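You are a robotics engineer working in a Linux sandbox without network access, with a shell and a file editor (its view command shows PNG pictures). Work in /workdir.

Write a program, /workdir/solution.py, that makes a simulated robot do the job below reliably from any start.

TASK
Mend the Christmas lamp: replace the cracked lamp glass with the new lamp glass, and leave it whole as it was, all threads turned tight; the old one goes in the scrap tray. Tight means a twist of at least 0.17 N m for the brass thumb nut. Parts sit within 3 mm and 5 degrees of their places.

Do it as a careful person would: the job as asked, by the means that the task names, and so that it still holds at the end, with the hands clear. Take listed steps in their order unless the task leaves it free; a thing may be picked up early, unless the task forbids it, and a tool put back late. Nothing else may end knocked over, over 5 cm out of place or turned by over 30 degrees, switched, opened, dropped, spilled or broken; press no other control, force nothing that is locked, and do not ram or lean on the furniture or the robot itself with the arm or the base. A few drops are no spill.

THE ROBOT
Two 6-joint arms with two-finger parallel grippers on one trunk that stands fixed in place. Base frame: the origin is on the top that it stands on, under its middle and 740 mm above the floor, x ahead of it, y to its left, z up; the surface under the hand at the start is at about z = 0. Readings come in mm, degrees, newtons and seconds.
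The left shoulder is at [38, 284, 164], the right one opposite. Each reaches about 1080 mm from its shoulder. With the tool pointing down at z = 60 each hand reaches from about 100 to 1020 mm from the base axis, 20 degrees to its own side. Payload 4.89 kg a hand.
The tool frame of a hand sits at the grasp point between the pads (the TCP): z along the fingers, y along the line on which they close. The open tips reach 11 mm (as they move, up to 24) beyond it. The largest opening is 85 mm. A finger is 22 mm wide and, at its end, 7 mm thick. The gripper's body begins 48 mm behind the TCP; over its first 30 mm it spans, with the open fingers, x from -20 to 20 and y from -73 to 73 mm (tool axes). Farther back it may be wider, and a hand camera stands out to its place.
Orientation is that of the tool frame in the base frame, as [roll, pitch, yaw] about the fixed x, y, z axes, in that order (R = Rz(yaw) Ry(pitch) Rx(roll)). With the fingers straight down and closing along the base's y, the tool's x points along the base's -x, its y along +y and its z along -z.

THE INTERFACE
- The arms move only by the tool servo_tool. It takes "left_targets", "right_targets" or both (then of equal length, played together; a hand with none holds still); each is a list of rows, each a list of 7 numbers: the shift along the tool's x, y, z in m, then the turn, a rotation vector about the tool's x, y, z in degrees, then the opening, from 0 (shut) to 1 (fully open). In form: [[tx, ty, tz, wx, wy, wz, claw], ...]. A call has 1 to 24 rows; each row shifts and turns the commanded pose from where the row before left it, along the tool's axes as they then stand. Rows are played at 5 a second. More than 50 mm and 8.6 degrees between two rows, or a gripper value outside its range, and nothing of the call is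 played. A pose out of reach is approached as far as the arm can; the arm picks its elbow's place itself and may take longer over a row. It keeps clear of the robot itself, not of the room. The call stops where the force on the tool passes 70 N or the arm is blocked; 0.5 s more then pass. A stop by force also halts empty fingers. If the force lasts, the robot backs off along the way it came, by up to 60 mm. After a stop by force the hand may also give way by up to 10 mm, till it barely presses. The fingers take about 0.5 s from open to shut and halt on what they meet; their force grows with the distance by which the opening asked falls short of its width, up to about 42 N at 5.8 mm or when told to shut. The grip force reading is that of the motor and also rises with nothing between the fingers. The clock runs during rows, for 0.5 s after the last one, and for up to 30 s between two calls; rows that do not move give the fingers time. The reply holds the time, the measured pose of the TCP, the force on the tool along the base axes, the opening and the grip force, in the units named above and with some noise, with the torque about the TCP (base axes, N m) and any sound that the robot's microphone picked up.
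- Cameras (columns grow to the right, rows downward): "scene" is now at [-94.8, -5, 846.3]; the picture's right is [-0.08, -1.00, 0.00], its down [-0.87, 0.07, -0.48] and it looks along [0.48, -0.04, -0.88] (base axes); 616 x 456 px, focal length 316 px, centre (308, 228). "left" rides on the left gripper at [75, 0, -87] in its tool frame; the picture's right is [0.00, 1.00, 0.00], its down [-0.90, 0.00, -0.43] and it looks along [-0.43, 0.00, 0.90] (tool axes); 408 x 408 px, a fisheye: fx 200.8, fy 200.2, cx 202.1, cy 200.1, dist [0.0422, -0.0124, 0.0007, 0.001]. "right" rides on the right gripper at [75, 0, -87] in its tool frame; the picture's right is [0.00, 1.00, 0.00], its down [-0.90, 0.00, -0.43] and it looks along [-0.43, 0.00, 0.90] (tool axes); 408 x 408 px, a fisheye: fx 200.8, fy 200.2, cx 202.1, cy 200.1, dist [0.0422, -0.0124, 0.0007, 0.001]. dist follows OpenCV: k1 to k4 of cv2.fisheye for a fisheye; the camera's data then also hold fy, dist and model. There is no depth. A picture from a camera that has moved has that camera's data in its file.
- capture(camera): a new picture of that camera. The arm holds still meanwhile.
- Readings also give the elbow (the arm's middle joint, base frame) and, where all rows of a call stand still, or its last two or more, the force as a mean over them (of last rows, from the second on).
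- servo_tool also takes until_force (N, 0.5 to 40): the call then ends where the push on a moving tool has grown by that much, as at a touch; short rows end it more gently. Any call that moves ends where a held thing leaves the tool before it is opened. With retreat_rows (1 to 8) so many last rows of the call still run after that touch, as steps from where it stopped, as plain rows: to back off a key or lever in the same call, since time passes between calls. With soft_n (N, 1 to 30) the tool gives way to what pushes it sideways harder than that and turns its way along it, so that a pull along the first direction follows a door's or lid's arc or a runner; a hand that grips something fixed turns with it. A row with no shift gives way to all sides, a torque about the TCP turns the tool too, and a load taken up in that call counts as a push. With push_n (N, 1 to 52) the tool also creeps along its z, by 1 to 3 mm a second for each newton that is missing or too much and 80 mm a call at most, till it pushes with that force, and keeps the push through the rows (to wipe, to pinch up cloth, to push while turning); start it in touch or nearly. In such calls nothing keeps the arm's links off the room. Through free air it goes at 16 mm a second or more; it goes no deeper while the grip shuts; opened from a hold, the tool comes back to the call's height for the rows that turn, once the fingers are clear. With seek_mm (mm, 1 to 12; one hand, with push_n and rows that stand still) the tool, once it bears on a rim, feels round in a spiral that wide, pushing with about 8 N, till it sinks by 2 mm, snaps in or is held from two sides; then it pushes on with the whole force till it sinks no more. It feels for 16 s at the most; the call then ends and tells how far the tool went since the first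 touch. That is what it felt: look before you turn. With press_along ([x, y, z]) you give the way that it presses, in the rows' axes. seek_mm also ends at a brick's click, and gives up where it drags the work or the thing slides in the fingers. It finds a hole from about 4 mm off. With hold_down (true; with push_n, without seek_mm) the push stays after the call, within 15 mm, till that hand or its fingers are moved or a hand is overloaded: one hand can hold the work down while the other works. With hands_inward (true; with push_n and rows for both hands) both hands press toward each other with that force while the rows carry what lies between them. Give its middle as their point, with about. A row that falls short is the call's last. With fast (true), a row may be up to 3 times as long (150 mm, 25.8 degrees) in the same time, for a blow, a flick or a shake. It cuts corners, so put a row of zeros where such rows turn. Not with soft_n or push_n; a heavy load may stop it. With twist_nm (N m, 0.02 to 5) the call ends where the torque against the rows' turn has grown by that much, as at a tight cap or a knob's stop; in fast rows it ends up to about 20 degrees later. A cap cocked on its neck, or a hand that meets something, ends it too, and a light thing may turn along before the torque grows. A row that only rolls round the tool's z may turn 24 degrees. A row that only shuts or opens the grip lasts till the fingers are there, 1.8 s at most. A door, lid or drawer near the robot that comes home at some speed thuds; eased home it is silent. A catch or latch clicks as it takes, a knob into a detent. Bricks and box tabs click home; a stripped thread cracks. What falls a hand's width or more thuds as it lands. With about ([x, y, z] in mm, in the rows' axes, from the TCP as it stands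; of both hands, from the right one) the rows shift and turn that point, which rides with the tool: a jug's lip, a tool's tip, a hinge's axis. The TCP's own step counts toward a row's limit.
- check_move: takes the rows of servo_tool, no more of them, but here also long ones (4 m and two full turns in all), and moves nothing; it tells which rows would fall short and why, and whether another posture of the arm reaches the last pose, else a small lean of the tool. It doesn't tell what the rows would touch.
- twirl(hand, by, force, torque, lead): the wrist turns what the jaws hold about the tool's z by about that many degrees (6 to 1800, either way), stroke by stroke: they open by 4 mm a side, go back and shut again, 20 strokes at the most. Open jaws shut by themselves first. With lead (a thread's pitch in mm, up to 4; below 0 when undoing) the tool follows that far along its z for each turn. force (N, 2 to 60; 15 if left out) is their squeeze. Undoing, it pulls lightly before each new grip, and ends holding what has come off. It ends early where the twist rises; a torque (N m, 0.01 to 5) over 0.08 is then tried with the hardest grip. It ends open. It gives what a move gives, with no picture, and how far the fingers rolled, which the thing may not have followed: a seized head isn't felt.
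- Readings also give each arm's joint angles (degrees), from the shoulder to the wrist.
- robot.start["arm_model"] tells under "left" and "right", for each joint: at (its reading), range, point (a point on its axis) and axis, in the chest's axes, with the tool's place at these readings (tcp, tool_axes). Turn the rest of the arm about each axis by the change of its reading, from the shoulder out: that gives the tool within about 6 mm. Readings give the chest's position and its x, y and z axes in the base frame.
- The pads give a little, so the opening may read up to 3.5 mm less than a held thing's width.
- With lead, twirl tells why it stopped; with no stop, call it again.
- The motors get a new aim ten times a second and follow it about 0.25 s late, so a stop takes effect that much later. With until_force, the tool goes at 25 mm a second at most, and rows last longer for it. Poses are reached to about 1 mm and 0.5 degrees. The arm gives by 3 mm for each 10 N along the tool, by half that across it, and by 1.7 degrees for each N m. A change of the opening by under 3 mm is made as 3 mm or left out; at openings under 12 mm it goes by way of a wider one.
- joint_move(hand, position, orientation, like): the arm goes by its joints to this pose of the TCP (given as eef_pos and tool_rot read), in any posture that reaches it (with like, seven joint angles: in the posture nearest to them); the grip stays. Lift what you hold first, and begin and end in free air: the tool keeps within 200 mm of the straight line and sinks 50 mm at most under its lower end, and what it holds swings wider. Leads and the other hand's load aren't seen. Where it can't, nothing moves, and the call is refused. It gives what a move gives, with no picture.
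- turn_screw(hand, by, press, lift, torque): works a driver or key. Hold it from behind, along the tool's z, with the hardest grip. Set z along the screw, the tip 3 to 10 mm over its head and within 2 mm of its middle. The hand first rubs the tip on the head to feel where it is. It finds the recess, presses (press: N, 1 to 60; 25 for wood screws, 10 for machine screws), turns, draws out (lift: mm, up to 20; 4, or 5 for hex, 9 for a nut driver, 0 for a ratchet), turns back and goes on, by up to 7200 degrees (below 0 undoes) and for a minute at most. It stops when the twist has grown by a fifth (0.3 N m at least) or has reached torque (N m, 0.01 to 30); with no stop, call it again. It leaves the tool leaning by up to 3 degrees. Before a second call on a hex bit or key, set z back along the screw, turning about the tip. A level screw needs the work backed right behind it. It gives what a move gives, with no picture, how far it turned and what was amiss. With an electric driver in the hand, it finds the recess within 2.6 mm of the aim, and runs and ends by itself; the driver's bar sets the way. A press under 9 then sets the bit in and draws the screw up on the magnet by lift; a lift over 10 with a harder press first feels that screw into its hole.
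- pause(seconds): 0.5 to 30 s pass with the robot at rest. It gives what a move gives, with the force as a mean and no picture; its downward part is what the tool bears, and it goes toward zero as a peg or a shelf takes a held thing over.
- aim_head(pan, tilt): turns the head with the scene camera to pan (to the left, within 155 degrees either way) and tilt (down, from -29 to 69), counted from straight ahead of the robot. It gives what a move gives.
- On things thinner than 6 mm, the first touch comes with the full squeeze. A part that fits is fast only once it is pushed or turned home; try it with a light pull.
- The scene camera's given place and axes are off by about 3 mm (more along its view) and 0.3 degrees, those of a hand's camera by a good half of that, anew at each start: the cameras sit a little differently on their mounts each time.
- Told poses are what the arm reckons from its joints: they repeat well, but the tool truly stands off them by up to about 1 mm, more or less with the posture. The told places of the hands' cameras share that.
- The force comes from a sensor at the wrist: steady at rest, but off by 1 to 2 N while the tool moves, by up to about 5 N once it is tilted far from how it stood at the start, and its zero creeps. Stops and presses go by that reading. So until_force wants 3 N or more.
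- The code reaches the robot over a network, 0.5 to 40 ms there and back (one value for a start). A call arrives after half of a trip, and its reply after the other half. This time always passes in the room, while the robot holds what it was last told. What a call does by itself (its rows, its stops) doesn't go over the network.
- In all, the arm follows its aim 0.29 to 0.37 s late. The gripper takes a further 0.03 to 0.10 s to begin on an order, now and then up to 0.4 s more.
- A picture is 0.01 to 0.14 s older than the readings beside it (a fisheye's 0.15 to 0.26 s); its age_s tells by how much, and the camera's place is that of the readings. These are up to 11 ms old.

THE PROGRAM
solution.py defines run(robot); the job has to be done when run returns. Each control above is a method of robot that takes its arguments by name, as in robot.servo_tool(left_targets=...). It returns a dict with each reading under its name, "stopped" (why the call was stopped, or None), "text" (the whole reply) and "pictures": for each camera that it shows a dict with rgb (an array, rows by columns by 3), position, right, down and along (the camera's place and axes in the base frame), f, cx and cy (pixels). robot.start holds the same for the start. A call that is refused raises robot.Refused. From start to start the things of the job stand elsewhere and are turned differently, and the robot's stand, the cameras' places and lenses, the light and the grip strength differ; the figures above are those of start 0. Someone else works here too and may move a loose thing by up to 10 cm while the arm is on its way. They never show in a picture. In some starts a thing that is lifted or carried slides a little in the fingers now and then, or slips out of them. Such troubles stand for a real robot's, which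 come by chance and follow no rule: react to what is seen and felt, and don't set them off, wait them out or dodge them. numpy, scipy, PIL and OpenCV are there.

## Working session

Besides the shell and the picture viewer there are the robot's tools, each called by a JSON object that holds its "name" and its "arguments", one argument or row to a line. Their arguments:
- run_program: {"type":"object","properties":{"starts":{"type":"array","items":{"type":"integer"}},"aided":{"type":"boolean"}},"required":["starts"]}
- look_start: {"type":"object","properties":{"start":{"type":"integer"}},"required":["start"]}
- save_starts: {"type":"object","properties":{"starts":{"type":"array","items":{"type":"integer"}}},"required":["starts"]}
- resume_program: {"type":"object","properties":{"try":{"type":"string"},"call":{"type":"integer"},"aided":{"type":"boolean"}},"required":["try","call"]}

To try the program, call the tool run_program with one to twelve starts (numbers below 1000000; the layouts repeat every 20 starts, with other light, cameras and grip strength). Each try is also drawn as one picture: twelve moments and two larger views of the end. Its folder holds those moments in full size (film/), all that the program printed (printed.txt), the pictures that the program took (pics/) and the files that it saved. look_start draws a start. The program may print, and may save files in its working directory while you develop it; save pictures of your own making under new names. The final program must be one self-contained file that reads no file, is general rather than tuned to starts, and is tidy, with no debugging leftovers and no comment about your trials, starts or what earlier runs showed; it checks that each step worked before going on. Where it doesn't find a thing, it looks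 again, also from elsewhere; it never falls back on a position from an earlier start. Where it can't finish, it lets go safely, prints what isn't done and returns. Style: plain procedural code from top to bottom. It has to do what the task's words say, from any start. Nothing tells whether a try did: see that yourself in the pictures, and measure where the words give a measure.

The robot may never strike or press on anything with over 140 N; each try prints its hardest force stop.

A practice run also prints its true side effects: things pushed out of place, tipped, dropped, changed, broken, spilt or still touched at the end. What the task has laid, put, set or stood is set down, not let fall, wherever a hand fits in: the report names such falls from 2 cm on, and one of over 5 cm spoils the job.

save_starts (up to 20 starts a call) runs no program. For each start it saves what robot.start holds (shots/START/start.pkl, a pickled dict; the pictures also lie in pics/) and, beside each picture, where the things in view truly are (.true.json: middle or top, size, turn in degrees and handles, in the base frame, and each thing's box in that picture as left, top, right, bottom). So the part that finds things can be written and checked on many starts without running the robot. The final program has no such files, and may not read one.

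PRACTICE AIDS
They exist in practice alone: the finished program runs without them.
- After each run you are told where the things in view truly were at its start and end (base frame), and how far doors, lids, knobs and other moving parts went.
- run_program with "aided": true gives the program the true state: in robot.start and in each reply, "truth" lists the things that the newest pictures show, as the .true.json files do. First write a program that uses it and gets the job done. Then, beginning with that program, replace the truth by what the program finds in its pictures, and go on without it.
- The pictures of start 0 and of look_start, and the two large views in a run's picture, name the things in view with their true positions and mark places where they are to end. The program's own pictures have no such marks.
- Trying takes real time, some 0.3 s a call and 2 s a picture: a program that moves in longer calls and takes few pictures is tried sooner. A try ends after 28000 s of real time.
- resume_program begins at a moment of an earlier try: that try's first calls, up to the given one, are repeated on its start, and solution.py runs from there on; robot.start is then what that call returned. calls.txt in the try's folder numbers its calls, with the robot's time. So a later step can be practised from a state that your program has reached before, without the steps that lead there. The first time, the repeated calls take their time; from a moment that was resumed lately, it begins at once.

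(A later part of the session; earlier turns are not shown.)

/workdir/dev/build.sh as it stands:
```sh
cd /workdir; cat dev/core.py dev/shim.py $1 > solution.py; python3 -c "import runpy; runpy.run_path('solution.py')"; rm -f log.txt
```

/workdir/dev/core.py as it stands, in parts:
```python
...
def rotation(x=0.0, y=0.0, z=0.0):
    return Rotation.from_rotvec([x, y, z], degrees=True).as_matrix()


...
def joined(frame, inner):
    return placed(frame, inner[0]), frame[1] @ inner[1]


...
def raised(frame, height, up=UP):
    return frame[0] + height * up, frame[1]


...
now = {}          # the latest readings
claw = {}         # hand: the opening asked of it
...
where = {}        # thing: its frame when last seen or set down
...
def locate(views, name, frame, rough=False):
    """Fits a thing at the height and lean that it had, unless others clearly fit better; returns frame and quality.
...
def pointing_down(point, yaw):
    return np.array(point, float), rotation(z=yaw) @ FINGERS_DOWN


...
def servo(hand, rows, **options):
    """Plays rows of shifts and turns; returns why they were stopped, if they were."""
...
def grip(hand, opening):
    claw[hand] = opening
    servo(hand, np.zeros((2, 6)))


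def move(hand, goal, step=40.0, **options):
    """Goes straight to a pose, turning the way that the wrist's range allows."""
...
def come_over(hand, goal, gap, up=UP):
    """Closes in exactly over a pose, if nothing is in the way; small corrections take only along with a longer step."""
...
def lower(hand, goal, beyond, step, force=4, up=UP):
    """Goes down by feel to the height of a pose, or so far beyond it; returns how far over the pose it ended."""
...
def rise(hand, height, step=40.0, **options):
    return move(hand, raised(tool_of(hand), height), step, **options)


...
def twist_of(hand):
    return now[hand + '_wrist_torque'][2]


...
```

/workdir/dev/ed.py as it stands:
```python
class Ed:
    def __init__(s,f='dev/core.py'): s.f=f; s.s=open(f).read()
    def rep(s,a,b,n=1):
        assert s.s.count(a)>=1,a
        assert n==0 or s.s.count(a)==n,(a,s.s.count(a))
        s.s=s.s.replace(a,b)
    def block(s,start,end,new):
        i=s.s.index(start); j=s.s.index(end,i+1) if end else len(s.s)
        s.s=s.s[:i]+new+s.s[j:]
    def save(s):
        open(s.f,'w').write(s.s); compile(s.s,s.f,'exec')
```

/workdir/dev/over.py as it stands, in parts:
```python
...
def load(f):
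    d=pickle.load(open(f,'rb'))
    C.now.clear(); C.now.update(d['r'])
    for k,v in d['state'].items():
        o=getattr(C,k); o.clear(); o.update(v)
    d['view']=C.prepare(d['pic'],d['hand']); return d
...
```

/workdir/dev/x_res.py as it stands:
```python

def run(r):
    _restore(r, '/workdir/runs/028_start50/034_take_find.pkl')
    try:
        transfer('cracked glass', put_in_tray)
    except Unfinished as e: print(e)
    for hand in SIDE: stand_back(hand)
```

```bash
cd /workdir && python - <<'E'
import pickle,numpy as np,collections
np.set_printoptions(precision=1,suppress=True,linewidth=200)
o=pickle.load(open('/tmp/t17.pkl','rb'))
print(collections.Counter(n.split()[-1] for _,n,*_ in o))
for f,n,h0,hs,ts,qs in o:
    k=int(np.argmax([q+0.1*(i==0) for i,q in enumerate(qs)]))
    if k or qs[0]<0.7: print(f[5:-13],n,h0,'| old',hs[0],'t%.1f q%.2f'%(ts[0],qs[0]),'| new',k,hs[k],'t%.1f q%.2f'%(ts[k],qs[k]))
E
```

```text
Counter({'nut': 414, 'roof': 195, 'glass': 175})
021_start34/034_set_down cracked glass [ 0.1  0.4 81.5] | old [ 0.8 -0.2 82.8] t0.6 q0.79 | new 2 [ 0.2 -0.1 87.5] t0.4 q0.89
026_start38/048_grip_part roof [ 0.5  0.5 46.1] | old [ 1.   0.3 46.1] t0.0 q0.89 | new 1 [ 1.2  0.2 45.2] t1.1 q1.00
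026_start41/056_grip_part first nut [-0.1 -0.3 28.2] | old [ 0.3 -0.2 28.2] t0.1 q0.89 | new 2 [ 0.3 -0.1 28.2] t0.4 q1.00
028_start52/083_grip_part second nut [-0.1  0.7 28.7] | old [-0.5 -0.1 28.7] t0.0 q0.82 | new 2 [-0.6 -0.2 28.6] t0.9 q0.95
```

```bash
cd /workdir && python - <<'E'
import sys; sys.path.insert(0,'dev')
from ed import Ed
e=Ed()
e.rep("""    frame, quality = locate([view], name, joined(tool, hold))
    if quality < 0.55:
        return np.inf
""","""    fits = [locate([view], name, joined(tool, raised(hold, slide))) for slide in (0, 4, 8, 12)]
    frame, quality = max(fits, key=lambda found: found[1] + 0.1 * (found is fits[0]))
    if quality < 0.55:
        return np.inf
""")
e.save()
E
diff dev/core.py dev/core_v8.py; cp dev/core.py dev/core_v9.py; cp dev/core.py solution.py; python -m py_compile solution.py && awk 'length>120' solution.py | wc -l
```

```text
875,876c875
<     fits = [locate([view], name, joined(tool, raised(hold, slide))) for slide in (0, 4, 8, 12)]
<     frame, quality = max(fits, key=lambda found: found[1] + 0.1 * (found is fits[0]))
---
>     frame, quality = locate([view], name, joined(tool, hold))
0
```

{"name": "run_program", "arguments": {
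  "starts": [1010,1011,1012,1013,1014,1015,1016,1017,1018,1019]
}}

```text
start 1010: the program ran to its end; ended at 678 s after 406 calls; force stops 0; side effects: none; picture: runs/033_start1010/film.png
truly, at the start (base frame, mm): new lamp glass middle [474.0, 215.0, 52.0], turned 125.0 degrees; lamp roof middle [315.0, -70.0, 135.0], turned -90.0 degrees; brass thumb nut middle [315.0, -20.0, 128.0], turned -90.0 degrees; brass thumb nut middle [315.0, -120.0, 128.0], turned -90.0 degrees; cracked lamp glass middle [315.0, -70.0, 74.0], turned -90.0 degrees; scrap tray top [375.0, -290.0, 13.0], turned -90.0 degrees; lamp leaflet middle [613.0, -61.0, 133.0], turned -91.0 degrees; scrap tray middle [375.0, -290.0, 19.0], turned -90.0 degrees; grey project board middle [345.0, -70.0, 5.0], turned -90.0 degrees; lamp foot middle [315.0, -70.0, 70.0], turned -90.0 degrees
truly, at the end (base frame, mm): new lamp glass middle [314.0, -70.0, 74.0], turned 89.0 degrees; lamp roof middle [315.0, -69.0, 135.0], turned -91.0 degrees; brass thumb nut middle [315.0, -20.0, 128.0], turned -55.0 degrees; brass thumb nut middle [314.0, -120.0, 128.0], turned -73.0 degrees; cracked lamp glass middle [372.0, -291.0, 56.0], turned -91.0 degrees; scrap tray top [375.0, -290.0, 13.0], turned -90.0 degrees; scrap tray middle [375.0, -290.0, 19.0], turned -90.0 degrees
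The lamp is mended.

start 1011: the program ran to its end; ended at 726 s after 455 calls; force stops 0; side effects: none; picture: runs/033_start1011/film.png
truly, at the start (base frame, mm): new lamp glass middle [273.0, 200.0, 52.0], turned 81.0 degrees; lamp roof middle [265.0, -20.0, 135.0], turned -90.0 degrees; brass thumb nut middle [265.0, 30.0, 128.0], turned -90.0 degrees; brass thumb nut middle [265.0, -70.0, 128.0], turned -90.0 degrees; cracked lamp glass middle [265.0, -20.0, 74.0], turned -90.0 degrees; scrap tray top [325.0, -240.0, 13.0], turned -90.0 degrees; lamp leaflet middle [560.0, -20.0, 133.0], turned -90.0 degrees; scrap tray middle [325.0, -240.0, 19.0], turned -90.0 degrees
truly, at the end (base frame, mm): new lamp glass middle [265.0, -20.0, 74.0], turned 56.0 degrees; lamp roof middle [265.0, -20.0, 135.0], turned -91.0 degrees; brass thumb nut middle [266.0, 30.0, 128.0], turned -104.0 degrees; brass thumb nut middle [265.0, -70.0, 128.0], turned -84.0 degrees; cracked lamp glass middle [328.0, -240.0, 56.0], turned -91.0 degrees; scrap tray top [325.0, -240.0, 13.0], turned -90.0 degrees
The first nut slipped out of the fingers; taking it again.
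The lamp is mended.

start 1012: the program ran to its end; ended at 724 s after 439 calls; force stops 0; side effects: none; picture: runs/033_start1012/film.png
truly, at the start (base frame, mm): new lamp glass middle [211.0, 154.0, 52.0], turned -119.0 degrees; lamp roof middle [265.0, -20.0, 135.0], turned -90.0 degrees; brass thumb nut middle [265.0, 30.0, 128.0], turned -90.0 degrees; brass thumb nut middle [265.0, -70.0, 128.0], turned -90.0 degrees; cracked lamp glass middle [265.0, -20.0, 74.0], turned -90.0 degrees; scrap tray top [325.0, -240.0, 13.0], turned -90.0 degrees; lamp leaflet middle [560.0, -20.0, 133.0], turned -90.0 degrees; scrap tray middle [325.0, -240.0, 19.0], turned -90.0 degrees
truly, at the end (base frame, mm): new lamp glass middle [266.0, -21.0, 74.0], turned -133.0 degrees; lamp roof middle [266.0, -20.0, 135.0], turned -91.0 degrees; brass thumb nut middle [266.0, 29.0, 128.0], turned -73.0 degrees; brass thumb nut middle [264.0, -71.0, 128.0], turned -88.0 degrees; cracked lamp glass middle [329.0, -240.0, 56.0], turned -90.0 degrees; scrap tray top [325.0, -240.0, 13.0], turned -90.0 degrees
The lamp is mended.

start 1013: the program ran to its end; ended at 697 s after 430 calls; force stops 0; side effects: none; picture: runs/033_start1013/film.png
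truly, at the start (base frame, mm): new lamp glass middle [287.0, 197.0, 52.0], turned 56.0 degrees; lamp roof middle [315.0, -20.0, 135.0], turned -90.0 degrees; brass thumb nut middle [315.0, 30.0, 128.0], turned -90.0 degrees; brass thumb nut middle [315.0, -70.0, 128.0], turned -90.0 degrees; cracked lamp glass middle [315.0, -20.0, 74.0], turned -90.0 degrees; scrap tray top [375.0, -240.0, 13.0], turned -90.0 degrees; lamp leaflet middle [610.0, -20.0, 133.0], turned -90.0 degrees; scrap tray middle [375.0, -240.0, 19.0], turned -90.0 degrees; lamp foot middle [315.0, -20.0, 70.0], turned -90.0 degrees; grey project board middle [345.0, -20.0, 5.0], turned -90.0 degrees
truly, at the end (base frame, mm): new lamp glass middle [314.0, -20.0, 74.0], turned 33.0 degrees; lamp roof middle [315.0, -20.0, 135.0], turned -90.0 degrees; brass thumb nut middle [315.0, 30.0, 128.0], turned -61.0 degrees; brass thumb nut middle [315.0, -70.0, 128.0], turned -100.0 degrees; cracked lamp glass middle [378.0, -240.0, 56.0], turned -91.0 degrees; scrap tray top [375.0, -240.0, 13.0], turned -90.0 degrees
The lamp is mended.

start 1014: the program ran to its end; ended at 676 s after 406 calls; force stops 0; side effects: none; picture: runs/033_start1014/film.png
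truly, at the start (base frame, mm): new lamp glass middle [301.0, 196.0, 52.0], turned -11.0 degrees; lamp roof middle [265.0, 30.0, 135.0], turned -90.0 degrees; brass thumb nut middle [265.0, 80.0, 128.0], turned -90.0 degrees; brass thumb nut middle [265.0, -20.0, 128.0], turned -90.0 degrees; cracked lamp glass middle [265.0, 30.0, 74.0], turned -90.0 degrees; scrap tray top [325.0, -190.0, 13.0], turned -90.0 degrees; lamp leaflet middle [560.0, 30.0, 133.0], turned -90.0 degrees; scrap tray middle [325.0, -190.0, 19.0], turned -90.0 degrees
truly, at the end (base frame, mm): new lamp glass middle [265.0, 30.0, 74.0], turned -57.0 degrees; lamp roof middle [265.0, 30.0, 135.0], turned -91.0 degrees; brass thumb nut middle [265.0, 79.0, 128.0], turned -76.0 degrees; brass thumb nut middle [264.0, -21.0, 128.0], turned -60.0 degrees; cracked lamp glass middle [329.0, -190.0, 56.0], turned -90.0 degrees; scrap tray top [325.0, -190.0, 13.0], turned -90.0 degrees
The lamp is mended.

start 1015: the program ran to its end; ended at 827 s after 530 calls; force stops 0; side effects: none; picture: runs/033_start1015/film.png
truly, at the start (base frame, mm): new lamp glass middle [360.0, 245.0, 52.0], turned 142.0 degrees; lamp roof middle [315.0, -20.0, 135.0], turned -90.0 degrees; brass thumb nut middle [315.0, 30.0, 128.0], turned -90.0 degrees; brass thumb nut middle [315.0, -70.0, 128.0], turned -90.0 degrees; cracked lamp glass middle [315.0, -20.0, 74.0], turned -90.0 degrees; scrap tray top [375.0, -240.0, 13.0], turned -90.0 degrees; lamp leaflet middle [613.0, -25.0, 133.0], turned -90.0 degrees; scrap tray middle [375.0, -240.0, 19.0], turned -90.0 degrees; grey project board middle [345.0, -20.0, 5.0], turned -90.0 degrees; lamp foot middle [315.0, -20.0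, 70.0], turned -90.0 degrees
truly, at the end (base frame, mm): new lamp glass middle [315.0, -19.0, 74.0], turned 105.0 degrees; lamp roof middle [315.0, -19.0, 135.0], turned -90.0 degrees; brass thumb nut middle [314.0, 30.0, 128.0], turned -59.0 degrees; brass thumb nut middle [314.0, -70.0, 128.0], turned -84.0 degrees; cracked lamp glass middle [377.0, -239.0, 56.0], turned -91.0 degrees; scrap tray top [375.0, -240.0, 13.0], turned -90.0 degrees
The lamp is mended.

start 1016: the program ran to its end; ended at 629 s after 380 calls; force stops 0; side effects: none; picture: runs/033_start1016/film.png
truly, at the start (base frame, mm): new lamp glass middle [444.0, 214.0, 52.0], turned -77.0 degrees; lamp roof middle [315.0, -20.0, 135.0], turned -90.0 degrees; brass thumb nut middle [315.0, 30.0, 128.0], turned -90.0 degrees; brass thumb nut middle [315.0, -70.0, 128.0], turned -90.0 degrees; cracked lamp glass middle [315.0, -20.0, 74.0], turned -90.0 degrees; scrap tray top [375.0, -240.0, 13.0], turned -90.0 degrees; scrap tray middle [375.0, -240.0, 19.0], turned -90.0 degrees; lamp leaflet middle [610.0, -20.0, 133.0], turned -90.0 degrees; grey project board middle [345.0, -20.0, 5.0], turned -90.0 degrees; lamp foot middle [315.0, -20.0, 70.0], turned -90.0 degrees
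truly, at the end (base frame, mm): new lamp glass middle [315.0, -20.0, 74.0], turned -116.0 degrees; lamp roof middle [315.0, -20.0, 135.0], turned -90.0 degrees; brass thumb nut middle [315.0, 30.0, 128.0], turned -67.0 degrees; brass thumb nut middle [314.0, -70.0, 128.0], turned -47.0 degrees; cracked lamp glass middle [372.0, -240.0, 56.0], turned -91.0 degrees; scrap tray top [375.0, -240.0, 13.0], turned -90.0 degrees
The lamp is mended.

start 1017: the program ran to its end; ended at 641 s after 388 calls; force stops 0; side effects: none; picture: runs/033_start1017/film.png
truly, at the start (base frame, mm): new lamp glass middle [231.0, 201.0, 52.0], turned 69.0 degrees; lamp roof middle [265.0, 30.0, 135.0], turned -90.0 degrees; brass thumb nut middle [265.0, 80.0, 128.0], turned -90.0 degrees; brass thumb nut middle [265.0, -20.0, 128.0], turned -90.0 degrees; cracked lamp glass middle [265.0, 30.0, 74.0], turned -90.0 degrees; scrap tray top [325.0, -190.0, 13.0], turned -90.0 degrees; lamp leaflet middle [560.0, 30.0, 133.0], turned -90.0 degrees; scrap tray middle [325.0, -190.0, 19.0], turned -90.0 degrees
truly, at the end (base frame, mm): new lamp glass middle [265.0, 30.0, 74.0], turned 44.0 degrees; lamp roof middle [265.0, 30.0, 135.0], turned -90.0 degrees; brass thumb nut middle [265.0, 80.0, 128.0], turned -74.0 degrees; brass thumb nut middle [265.0, -20.0, 128.0], turned -64.0 degrees; cracked lamp glass middle [328.0, -190.0, 56.0], turned -90.0 degrees; scrap tray top [325.0, -190.0, 13.0], turned -90.0 degrees
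The lamp is mended.

start 1018: the program ran to its end; ended at 647 s after 400 calls; force stops 0; side effects: none; picture: runs/033_start1018/film.png
truly, at the start (base frame, mm): new lamp glass middle [314.0, 110.0, 52.0], turned -34.0 degrees; lamp roof middle [315.0, -70.0, 135.0], turned -90.0 degrees; brass thumb nut middle [315.0, -20.0, 128.0], turned -90.0 degrees; brass thumb nut middle [315.0, -120.0, 128.0], turned -90.0 degrees; cracked lamp glass middle [315.0, -70.0, 74.0], turned -90.0 degrees; scrap tray top [375.0, -290.0, 13.0], turned -90.0 degrees; lamp leaflet middle [610.0, -70.0, 133.0], turned -90.0 degrees; scrap tray middle [375.0, -290.0, 19.0], turned -90.0 degrees
truly, at the end (base frame, mm): new lamp glass middle [315.0, -70.0, 74.0], turned -47.0 degrees; lamp roof middle [316.0, -69.0, 135.0], turned -91.0 degrees; brass thumb nut middle [316.0, -19.0, 128.0], turned -86.0 degrees; brass thumb nut middle [314.0, -119.0, 128.0], turned -13.0 degrees; cracked lamp glass middle [378.0, -290.0, 56.0], turned -90.0 degrees; scrap tray top [375.0, -290.0, 13.0], turned -90.0 degrees; scrap tray middle [375.0, -290.0, 19.0], turned -90.0 degrees
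The lamp is mended.

start 1019: the program ran to its end; ended at 772 s after 459 calls; force stops 0; side effects: none; picture: runs/033_start1019/film.png
truly, at the start (base frame, mm): new lamp glass middle [371.0, 259.0, 52.0], turned -109.0 degrees; lamp roof middle [315.0, 30.0, 135.0], turned -90.0 degrees; brass thumb nut middle [315.0, 80.0, 128.0], turned -90.0 degrees; brass thumb nut middle [315.0, -20.0, 128.0], turned -90.0 degrees; cracked lamp glass middle [315.0, 30.0, 74.0], turned -90.0 degrees; scrap tray top [375.0, -190.0, 13.0], turned -90.0 degrees; lamp leaflet middle [610.0, 30.0, 133.0], turned -90.0 degrees; scrap tray middle [375.0, -190.0, 19.0], turned -90.0 degrees
truly, at the end (base frame, mm): new lamp glass middle [315.0, 30.0, 74.0], turned -148.0 degrees; lamp roof middle [316.0, 30.0, 135.0], turned -91.0 degrees; brass thumb nut middle [316.0, 80.0, 128.0], turned -117.0 degrees; brass thumb nut middle [315.0, -20.0, 128.0], turned -6.0 degrees; cracked lamp glass middle [379.0, -191.0, 56.0], turned -91.0 degrees; scrap tray top [375.0, -190.0, 13.0], turned -90.0 degrees
The lamp is mended.
```

```bash
cd /workdir && ls runs/033_start1018 runs/033_start1018/film | tr '\n' ' '; echo; head -c 600 runs/033_start1018/calls.txt; echo; for s in 1010 1011 1012 1013 1014 1015 1016 1017 1018 1019; do echo -n "$s: "; ls runs/033_start$s/pics | grep -c png; done | tr '\n' ' '; python - <<'E'
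import cv2,numpy as np,glob
ims=[]
for s in range(1010,1020):
    f=sorted(glob.glob('/workdir/runs/033_start%d/pics/*_right.png'%s))
    im=cv2.imread(f[-4]); im=cv2.resize(im[90:330,82:322],None,fx=1.3,fy=1.3,interpolation=cv2.INTER_CUBIC)
    cv2.putText(im,str(s),(3,16),0,.6,(255,0,255),2); ims.append(im)
cv2.imwrite('/tmp/m2.png',np.vstack([np.hstack(ims[:5]),np.hstack(ims[5:])]))
E
```

```text
runs/033_start1018: calls.txt film film.png pics printed.txt solution.py  runs/033_start1018/film: 00_0s.png 01_30s.png 02_61s.png 03_89s.png 04_120s.png 05_152s.png 06_211s.png 07_266s.png 08_331s.png 09_410s.png 10_536s.png 11_647s.png 
1 2.3 s servo_tool
2 5.4 s servo_tool
3 6.2 s servo_tool
4 6.2 s capture
5 9.1 s servo_tool
6 9.9 s servo_tool
7 9.9 s capture
8 12.8 s servo_tool
9 13.6 s servo_tool
10 13.6 s capture
11 16.7 s servo_tool
12 17.5 s servo_tool
13 17.6 s capture
14 22.8 s servo_tool
15 25.8 s servo_tool
16 26.6 s servo_tool
17 26.6 s capture
18 29.7 s servo_tool
19 30.6 s servo_tool
20 30.6 s capture
21 33.6 s servo_tool
22 34.5 s servo_tool
23 34.5 s capture
24 37.3 s servo_tool
25 38.2 s servo_tool
26 38.2 s capture
27 43.6 s servo_tool
28 44.4 s servo_tool
29 44.4 s capture
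30 46.8 s servo_tool
31 47.6 s ser
1010: 61 1011: 64 1012: 66 1013: 66 1014: 63 1015: 80 1016: 60 1017: 60 1018: 60 1019: 70 
```

View /tmp/m2.png

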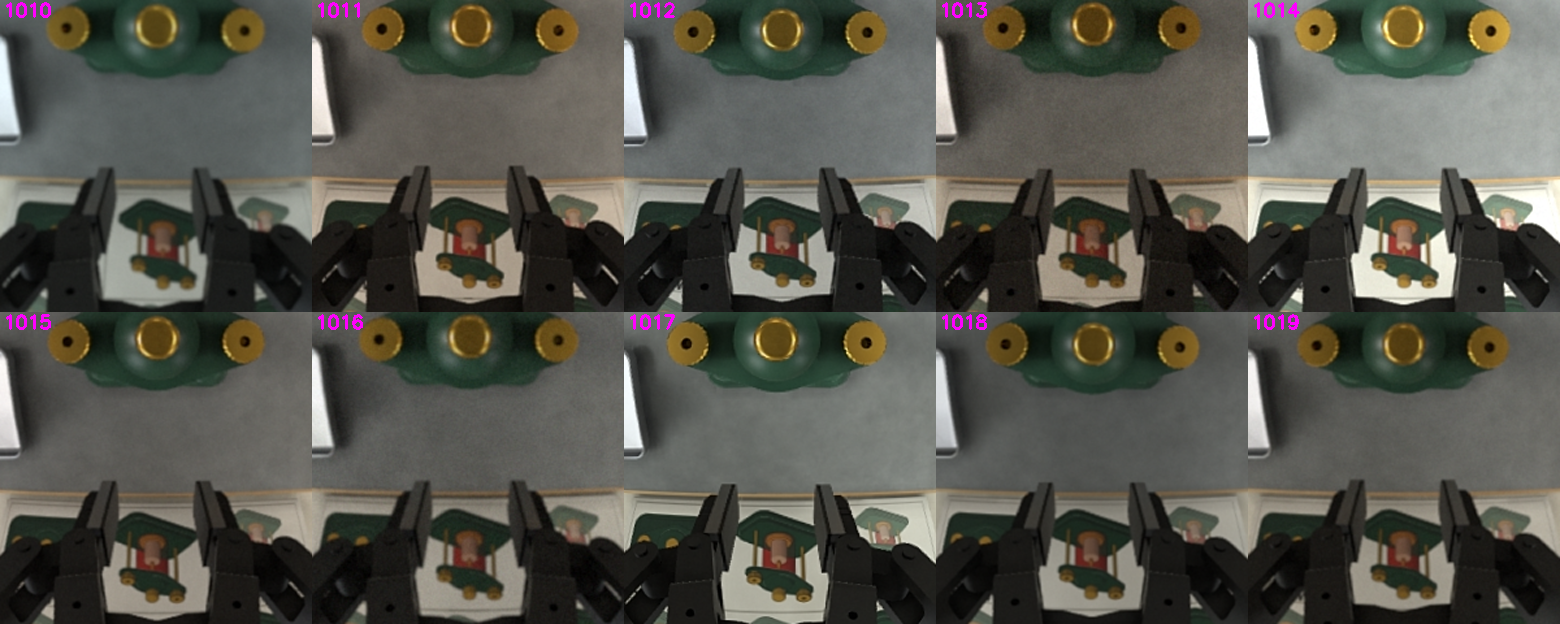

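View /workdir/runs/033_start1015/film.png

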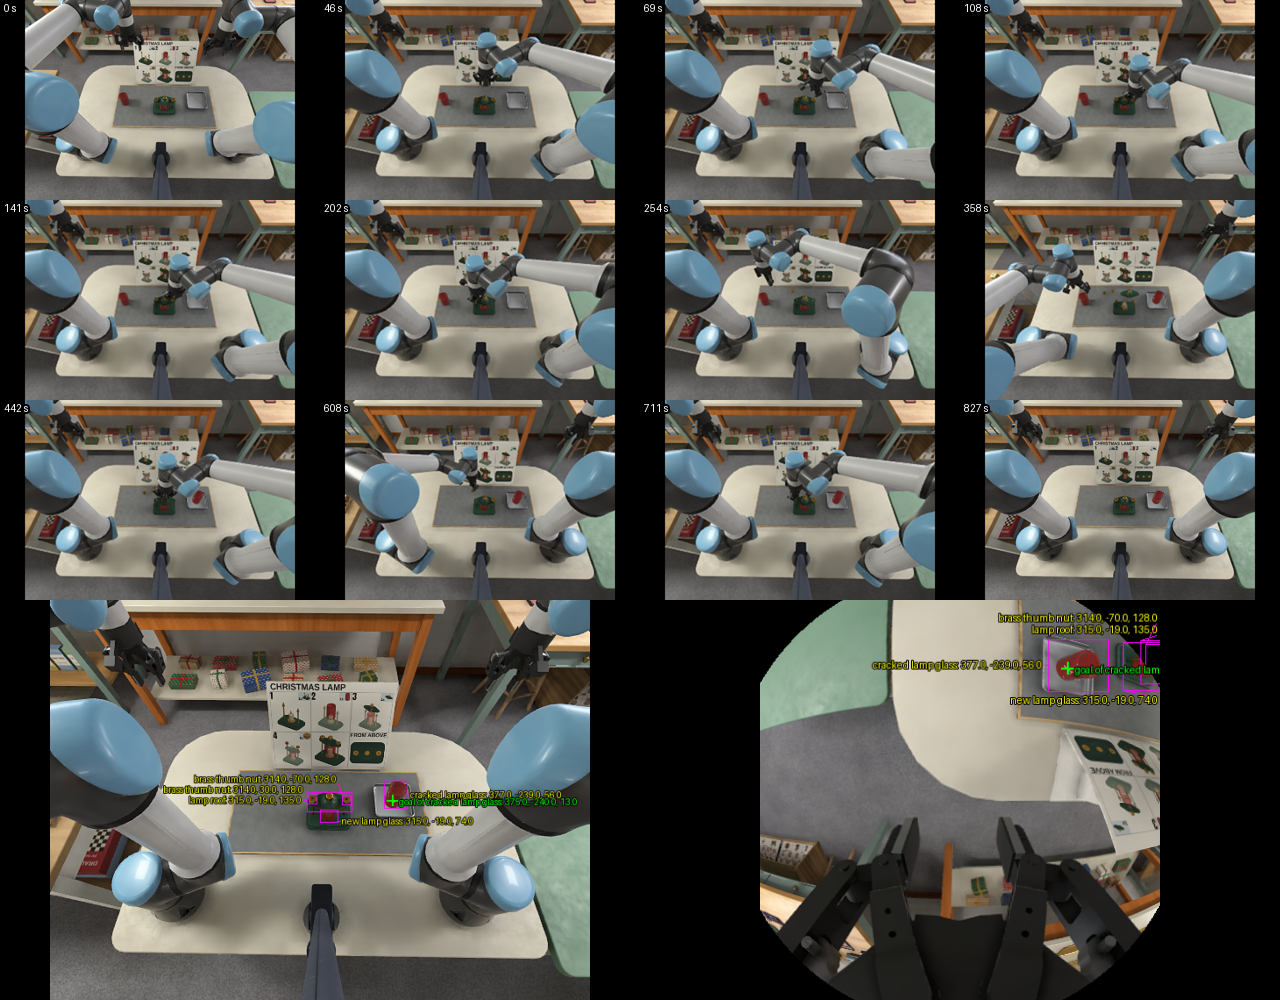

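```bash
cd /workdir && sh dev/build.sh && wc -l solution.py && cat dev/res.sh
```

```text
1274 solution.py
#!/bin/sh
# res.sh run pic body.py : builds a solution that restores the state at that picture; prints the call to resume from
f=$(ls /workdir/runs/$1/$2_*.pkl)
{ echo; echo "def run(r):"; echo "    _restore(r, '$f')"; sed 's/^/    /' $3; } > dev/x_res.py
sh dev/build.sh dev/x_res.py
grep capture runs/$1/calls.txt | sed -n "$(expr $2 + 1)p"
```

{"name": "run_program", "arguments": {
  "starts": [1015,1018,1019,1012,1013],
  "aided": true
}}

```text
start 1015: the program ran to its end; ended at 717 s after 442 calls; force stops 0; side effects: none; picture: runs/034_start1015/film.png
truly, at the start (base frame, mm): new lamp glass middle [360.0, 245.0, 52.0], turned 142.0 degrees; lamp roof middle [315.0, -20.0, 135.0], turned -90.0 degrees; brass thumb nut middle [315.0, 30.0, 128.0], turned -90.0 degrees; brass thumb nut middle [315.0, -70.0, 128.0], turned -90.0 degrees; cracked lamp glass middle [315.0, -20.0, 74.0], turned -90.0 degrees; scrap tray top [375.0, -240.0, 13.0], turned -90.0 degrees; lamp leaflet middle [613.0, -25.0, 133.0], turned -90.0 degrees; scrap tray middle [375.0, -240.0, 19.0], turned -90.0 degrees; grey project board middle [345.0, -20.0, 5.0], turned -90.0 degrees; lamp foot middle [315.0, -20.0, 70.0], turned -90.0 degrees
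truly, at the end (base frame, mm): new lamp glass middle [315.0, -19.0, 74.0], turned 104.0 degrees; lamp roof middle [315.0, -19.0, 135.0], turned -90.0 degrees; brass thumb nut middle [315.0, 30.0, 128.0], turned -58.0 degrees; brass thumb nut middle [315.0, -70.0, 128.0], turned 17.0 degrees; cracked lamp glass middle [379.0, -240.0, 56.0], turned -90.0 degrees; scrap tray top [375.0, -240.0, 13.0], turned -90.0 degrees
The lamp is mended.

start 1018: the program ran to its end; ended at 661 s after 410 calls; force stops 0; side effects: none; picture: runs/034_start1018/film.png
truly, at the start (base frame, mm): new lamp glass middle [314.0, 110.0, 52.0], turned -34.0 degrees; lamp roof middle [315.0, -70.0, 135.0], turned -90.0 degrees; brass thumb nut middle [315.0, -20.0, 128.0], turned -90.0 degrees; brass thumb nut middle [315.0, -120.0, 128.0], turned -90.0 degrees; cracked lamp glass middle [315.0, -70.0, 74.0], turned -90.0 degrees; scrap tray top [375.0, -290.0, 13.0], turned -90.0 degrees; lamp leaflet middle [610.0, -70.0, 133.0], turned -90.0 degrees; scrap tray middle [375.0, -290.0, 19.0], turned -90.0 degrees
truly, at the end (base frame, mm): new lamp glass middle [314.0, -72.0, 74.0], turned -46.0 degrees; lamp roof middle [314.0, -72.0, 135.0], turned -90.0 degrees; brass thumb nut middle [315.0, -21.0, 128.0], turned -22.0 degrees; brass thumb nut middle [314.0, -121.0, 128.0], turned -14.0 degrees; cracked lamp glass middle [379.0, -289.0, 56.0], turned -91.0 degrees; scrap tray top [375.0, -290.0, 13.0], turned -90.0 degrees; scrap tray middle [375.0, -290.0, 19.0], turned -90.0 degrees
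The lamp is mended.

start 1019: the program ran to its end; ended at 773 s after 457 calls; force stops 0; side effects: none; picture: runs/034_start1019/film.png
truly, at the start (base frame, mm): new lamp glass middle [371.0, 259.0, 52.0], turned -109.0 degrees; lamp roof middle [315.0, 30.0, 135.0], turned -90.0 degrees; brass thumb nut middle [315.0, 80.0, 128.0], turned -90.0 degrees; brass thumb nut middle [315.0, -20.0, 128.0], turned -90.0 degrees; cracked lamp glass middle [315.0, 30.0, 74.0], turned -90.0 degrees; scrap tray top [375.0, -190.0, 13.0], turned -90.0 degrees; lamp leaflet middle [610.0, 30.0, 133.0], turned -90.0 degrees; scrap tray middle [375.0, -190.0, 19.0], turned -90.0 degrees
truly, at the end (base frame, mm): new lamp glass middle [315.0, 30.0, 74.0], turned -139.0 degrees; lamp roof middle [314.0, 30.0, 135.0], turned -90.0 degrees; brass thumb nut middle [316.0, 80.0, 128.0], turned -94.0 degrees; brass thumb nut middle [315.0, -20.0, 128.0], turned -25.0 degrees; cracked lamp glass middle [378.0, -190.0, 56.0], turned -91.0 degrees; scrap tray top [375.0, -190.0, 13.0], turned -90.0 degrees
The new glass slipped out of the fingers; taking it again.
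The lamp is mended.

start 1012: the program ran to its end; ended at 754 s after 486 calls; force stops 0; side effects: none; picture: runs/034_start1012/film.png
truly, at the start (base frame, mm): new lamp glass middle [211.0, 154.0, 52.0], turned -119.0 degrees; lamp roof middle [265.0, -20.0, 135.0], turned -90.0 degrees; brass thumb nut middle [265.0, 30.0, 128.0], turned -90.0 degrees; brass thumb nut middle [265.0, -70.0, 128.0], turned -90.0 degrees; cracked lamp glass middle [265.0, -20.0, 74.0], turned -90.0 degrees; scrap tray top [325.0, -240.0, 13.0], turned -90.0 degrees; lamp leaflet middle [560.0, -20.0, 133.0], turned -90.0 degrees; scrap tray middle [325.0, -240.0, 19.0], turned -90.0 degrees
truly, at the end (base frame, mm): new lamp glass middle [265.0, -22.0, 74.0], turned -134.0 degrees; lamp roof middle [265.0, -21.0, 135.0], turned -91.0 degrees; brass thumb nut middle [266.0, 29.0, 128.0], turned -74.0 degrees; brass thumb nut middle [264.0, -71.0, 128.0], turned -68.0 degrees; cracked lamp glass middle [328.0, -239.0, 56.0], turned -90.0 degrees; scrap tray top [325.0, -240.0, 13.0], turned -90.0 degrees
The lamp is mended.

start 1013: the program ran to its end; ended at 663 s after 410 calls; force stops 0; side effects: none; picture: runs/034_start1013/film.png
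truly, at the start (base frame, mm): new lamp glass middle [287.0, 197.0, 52.0], turned 56.0 degrees; lamp roof middle [315.0, -20.0, 135.0], turned -90.0 degrees; brass thumb nut middle [315.0, 30.0, 128.0], turned -90.0 degrees; brass thumb nut middle [315.0, -70.0, 128.0], turned -90.0 degrees; cracked lamp glass middle [315.0, -20.0, 74.0], turned -90.0 degrees; scrap tray top [375.0, -240.0, 13.0], turned -90.0 degrees; lamp leaflet middle [610.0, -20.0, 133.0], turned -90.0 degrees; scrap tray middle [375.0, -240.0, 19.0], turned -90.0 degrees; lamp foot middle [315.0, -20.0, 70.0], turned -90.0 degrees; grey project board middle [345.0, -20.0, 5.0], turned -90.0 degrees
truly, at the end (base frame, mm): new lamp glass middle [316.0, -20.0, 74.0], turned 34.0 degrees; lamp roof middle [316.0, -20.0, 135.0], turned -90.0 degrees; brass thumb nut middle [315.0, 30.0, 128.0], turned -61.0 degrees; brass thumb nut middle [315.0, -70.0, 128.0], turned -43.0 degrees; cracked lamp glass middle [378.0, -240.0, 56.0], turned -90.0 degrees; scrap tray top [375.0, -240.0, 13.0], turned -90.0 degrees
The lamp is mended.
```

```bash
cd /workdir && cp dev/core.py solution.py && cmp solution.py runs/033_start1010/solution.py && echo restored; for s in 1015 1018 1019 1012 1013; do echo "== $s"; python - <<E
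import re
L=open('runs/034_start$s/log.txt').read().split('\n')
cur=None
for l in L:
    if '> screw_tight' in l: cur=[]; print(l.strip()[:50])
    if 'twist_of' in l and cur is not None: cur.append(l.split()[-1])
    if 'sits' in l and cur is not None: print('   twists',' '.join(cur)); cur=None
n=0; name=None
for l in L:
    m=re.search(r'> transfer (.*)',l)
    if m: name=m.group(1)
    if '> put_on_lamp' in l: n=0; on=True
    if ' lower ' in l: n+=1
    if 'sits' in l and name: print('   offers',name,n,l.split()[-1]); name=None
print('\n'.join(l.strip()[:170] for l in L if ' ! ' in l or 'TEXT' in l or 'STOP' in l)[:900])
E
done
```

```text
restored
== 1015
497    > screw_tight right first nut
   twists -0.01 0.13 0.13 0.10 0.06 0.15 0.18 0.23 0.23 0.28
619    > screw_tight left second nut
   twists 0.01 0.10 0.16 0.15 0.08 0.12 0.15 0.19 0.25 0.29
   offers new glass 10 True
   offers roof 15 True
   offers first nut 17 True
   offers second nut 19 True

== 1018
465    > screw_tight right first nut
   twists 0.01 0.10 0.17 0.20 0.22 0.28 0.32
575    > screw_tight right second nut
   twists 0.01 0.14 0.20 0.22 0.28 0.21 0.17 0.13 0.07 0.18 0.26 0.27 0.32
   offers new glass 10 True
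   offers roof 13 True
   offers first nut 15 True
   offers second nut 17 True

== 1019
501    > screw_tight right first nut
   twists 0.00 0.16 0.14 0.07 0.14 0.20 0.22 0.26 0.25 0.30
671    > screw_tight right second nut
   twists -0.01 0.17 0.16 0.10 0.11 0.17 0.21 0.22 0.27 0.30
   offers new glass 11 True
   offers roof 13 True
   offers first nut 15 True
   offers second nut 19 True
362      TEXT ['stopped in row 4 (left hand): the held thing left the tool; the commanded pose is now the measured one'] [371.3, 259.0, 129.4] [560.5, -479.7, 350.7]
367      ! take Dropped('new glass')
== 1012
540    > screw_tight right first nut
   twists -0.01 0.14 0.06 0.10 0.14 0.17 0.23 0.23 0.29
655    > screw_tight left second nut
   twists -0.01 0.14 0.09 0.02 0.11 0.17 0.21 0.24 0.25 0.29
   offers new glass 10 True
   offers roof 12 True
   offers first nut 23 True
   offers second nut 25 True

== 1013
480    > screw_tight right first nut
   twists 0.01 0.14 0.19 0.24 0.27 0.32
583    > screw_tight right second nut
   twists 0.01 0.13 0.17 0.22 0.25 0.29
   offers new glass 11 True
   offers roof 13 True
   offers first nut 15 True
   offers second nut 17 True
```

```bash
cd /workdir && for s in 1015 1019 1012 1013 1011; do echo "== $s"; ls runs/033_start$s/pics | grep png | sed 's/.png//; s/_right/R/; s/_left/L/; s/_scene/S/' | tr '\n' ' '; echo; done
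```

```text
== 1015
000L 000R 000S 005L 008L 012L 015L 020R 024R 027R 031R 036R 042R 050R 057R 063R 074R 105R 110R 118R 123R 135R 163R 167R 175R 180R 188R 192R 197R 204R 210R 217R 222R 227R 234R 238L 244L 255L 261L 265L 278L 283R 288R 298R 303R 307R 316R 319R 324R 331R 337R 341R 382R 387L 392L 402L 407L 411L 415L 419L 428R 433R 444R 450R 454R 458R 462R 469R 475R 484R 489R 493R 504R 514R 525R 566R 570R 573R 576R 578R 
== 1019
000L 000R 000S 005L 009L 012L 016L 021R 025R 028R 032R 036R 042R 055R 062R 068R 077R 107R 112R 120R 125R 133R 160R 165R 172R 178R 185R 190R 194R 202R 207R 215R 220R 224R 232R 236L 241L 253L 258L 263L 271L 277R 282R 289R 295R 299R 308R 315R 325R 336R 345R 348R 353R 358R 361R 367R 378R 383R 387R 426R 431L 437L 446L 451L 455L 492L 497R 501R 504R 506R 
== 1012
000L 000R 000S 005L 008L 012L 015L 020R 024R 027R 031R 035R 041R 049R 080R 085R 093R 099R 107R 134R 139R 146R 152R 161R 166R 170R 178R 184R 195R 200R 205R 212R 217L 222L 232L 237L 241L 252L 258R 264R 275R 280R 285R 296R 303R 315R 328R 331R 336R 341R 344R 350R 357R 362R 366R 399R 404L 409L 419L 424L 428L 469L 475R 478R 481R 483R 
== 1013
000L 000R 000S 005L 008L 012L 015L 020R 024R 027R 031R 035R 041R 051R 082R 087R 095R 101R 109R 136R 141R 149R 154R 161R 166R 171R 178R 184R 193R 199R 203R 211R 215L 220L 228L 233L 237L 250L 255R 261R 268R 274R 278R 289R 298R 301R 306R 311R 314R 319L 324L 335L 341L 345L 388L 392L 397L 406L 412L 416L 423L 459L 465R 468R 472R 474R 
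== 1011
000L 000R 000S 005L 008L 012L 015L 020R 024R 027R 031R 035R 041R 054R 086R 091R 104R 120R 125R 133R 139R 149R 176R 180R 188R 193R 205R 209R 214R 221R 227R 238R 243R 248R 255R 259L 265L 276L 281L 286L 296L 302R 307R 318R 324R 328R 336R 339R 345R 356R 361R 365R 406R 411L 417L 428L 433L 437L 449L 487L 492R 495R 498R 500R 
```

```bash
cd /workdir && sed -n 1,60p runs/034_start1019/log.txt | grep -v "pic 0" | cut -c1-190 | sed -n 12,48p; tail -2 runs/033_start1018/calls.txt; tail -2 runs/033_start1019/calls.txt
python - <<'E'
import cv2,numpy as np
ims=[]
for s,ns in ((1015,['050_right','074_right','402_left','411_left','444_right','454_right','484_right','493_right']),(1019,['055_right','077_right','253_left','263_left','367_right','378_right','383_right','387_right'])):
    for n in ns:
        im=cv2.imread('runs/033_start%d/pics/%s.png'%(s,n)); im=cv2.resize(im[130:300,117:287],None,fx=2.2,fy=2.2,interpolation=cv2.INTER_CUBIC)
        cv2.putText(im,'%d %s'%(s,n),(3,16),0,.55,(255,0,255),2); ims.append(im)
cv2.imwrite('/tmp/m3.png',np.vstack([np.hstack(ims[k:k+4]) for k in range(0,16,4)]))
E
cat > dev/x_undo.py <<'E'

def run(r):
    global robot
    robot = r; r.start['arm_model'] = r.start.get('arm_model') or {'left': {'point': [[60, 420, 0]]}, 'right': {'point': [[60, -420, 0]]}}
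    now.update(r.start); claw['right'] = 38
    where['board'] = (np.array([345., 0, 9]), rotation(z=90))
    for x, y in NUTS:
        goal = pointing_down([x, y, 9 + 112 + 28], 90)
        move('right', raised(goal, 110)); come_over('right', goal, 15); lower('right', goal, 0, 4, 6)
        slack = twist_of('right'); grip('right', 0); tw = []
        for _ in range(18):
            servo('right', [[0, 0, 0, 0, 0, -1.5]]); tw.append(round(twist_of('right') - slack, 2))
        print((x, y), now['right_opening'], tw)
        grip('right', 38); rise('right', 80)
E
(cat dev/core.py; echo "NUTS=[(316,-19),(314,-119)]"; cat dev/x_undo.py) > solution.py
```

```text
   48      spot lamp True [314.8  30.4   9. ] yaw 89.8 tilt 0.0 q[1.0] err [-0.2  0.4  0. ] yaw -0.2 ttilt 0
   48      spot tray True [ 374.9 -190.6    9. ] yaw 0.1 tilt 0.0 q[0.68] err [-0.1 -0.6  0. ] yaw 0.1 ttilt 0
   48      spot new glass True [371. 261.   9.] yaw -6.0 tilt 0.0 q[0.8, 0.79, 0.78] err [-0.   2.  -0.5] yaw 0.0 ttilt 0
   48      grasp_pose [314.6 -19.6 149. ] yaw 60 lean 0 [ 0.  0. -1.] room 5
   54      locate first nut [315.1 -19.9 121. ] moved [ 0.5 -0.3  0. ] yaw 0.0 tilt 0.0 q[0.81, 0.85, 0.85] err [0.1 0.1 0.5] yaw 0.0 ttilt 0
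   61      lower over -0.4 off [0.1 0.5] at [315.2 -19.4 148.6] F [0.2, 0.1, 0.3] T [-0.03, 0.02, 0.01]
   64      see_hold 0.29 hold [ 0.4  0.  27.7] tilt 179.5 q(12) err [0.2 0.4 0.5] yaw 0.0 ttilt 0
   64      > unscrew right
   66        wind_back [315.3 -19.6 148.4] F [-0.3, 0.3, 0.3]
   78        wind_back [314.6 -19.9 149.1] F [0.1, 0.2, 0.0]
   86        wind_back [314.8 -19.5 150.9] F [-0.4, -0.1, 0.0]
   93        wind_back [314.8 -20.  152.4] F [-0.2, -0.6, 0.1]
  101        wind_back [314.8 -19.6 152.7] F [-0.2, -0.3, -0.7]
  110        wind_back [314.8 -20.1 153.7] F [-0.5, 0.2, -0.1]
  118        wind_back [315.2 -19.9 155. ] F [-0.3, 0.0, -0.3]
  127    aside_pose [432.4 113.8  39.2] yaw 180 lean 0 arm 70 hand 39
  130    spot tray True [ 375.7 -190.8    9. ] yaw 0.4 tilt 0.0 q[0.72] err [ 0.7 -0.8  0. ] yaw 0.4 ttilt 0
  130    spot new glass True [370.7 260.    9. ] yaw -6.5 tilt 0.0 q[0.71, 0.82, 0.77] err [-0.3  1.  -0.5] yaw 0.0 ttilt 0
  130    aside_pose [432.4 113.8  39.2] yaw 180 lean 0 arm 70 hand 39
  138    see_hold 0.92 hold [-0.9  0.  30.2] tilt 180.0 q(10) err [-1.   0.8 -1.1] yaw 0.0 ttilt 0
  142    lower over -1.6 off [-0.3 -0.2] at [432.1 113.6  37.6] F [0.1, -0.4, 1.1] T [0.02, -0.01, 0.0]
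  144  > transfer second nut
  144    > take second nut
  152      spot lamp True [314.9  30.4   9. ] yaw 89.9 tilt 0.0 q[1.0] err [-0.1  0.4  0. ] yaw -0.1 ttilt 0
  152      spot tray True [ 375.9 -190.9    9. ] yaw -0.3 tilt 0.0 q[0.73] err [ 0.9 -0.9  0. ] yaw -0.3 ttilt 0
  152      spot new glass True [371.  260.7   9. ] yaw -6.5 tilt 0.0 q[0.79, 0.78, 0.72] err [-0.   1.7 -0.5] yaw 0.0 ttilt 0
  152      spot first nut True [432.3 113.1   9. ] yaw 179.8 tilt 0.0 q[0.83, 0.81, 0.83] err [ 0.3  0.1 -0.5] yaw 0.0 ttilt 0
  152      grasp_pose [315.1  80.4 149. ] yaw 60 lean 0 [ 0.  0. -1.] room 5
  159      locate second nut [315.  80. 121.] moved [-0.1 -0.3  0. ] yaw 0.0 tilt 0.0 q[0.77, 0.75, 0.75] err [-0.   0.   0.5] yaw 0.0 ttilt 0
  165      lower over -0.2 off [0.2 0.6] at [315.2  80.6 148.8] F [-0.3, 0.0, 0.6] T [-0.01, -0.05, 0.0]
  168      see_hold 0.21 hold [ 0.6  0.1 28. ] tilt 179.9 q(12) err [-0.2  0.2  0.5] yaw 0.0 ttilt 0
  168      > unscrew right
  171        wind_back [315.4  80.7 148.8] F [0.0, 0.3, 0.2]
399 646.2 s servo_tool
400 647.3 s servo_tool
458 770.1 s servo_tool
459 771.5 s servo_tool
```

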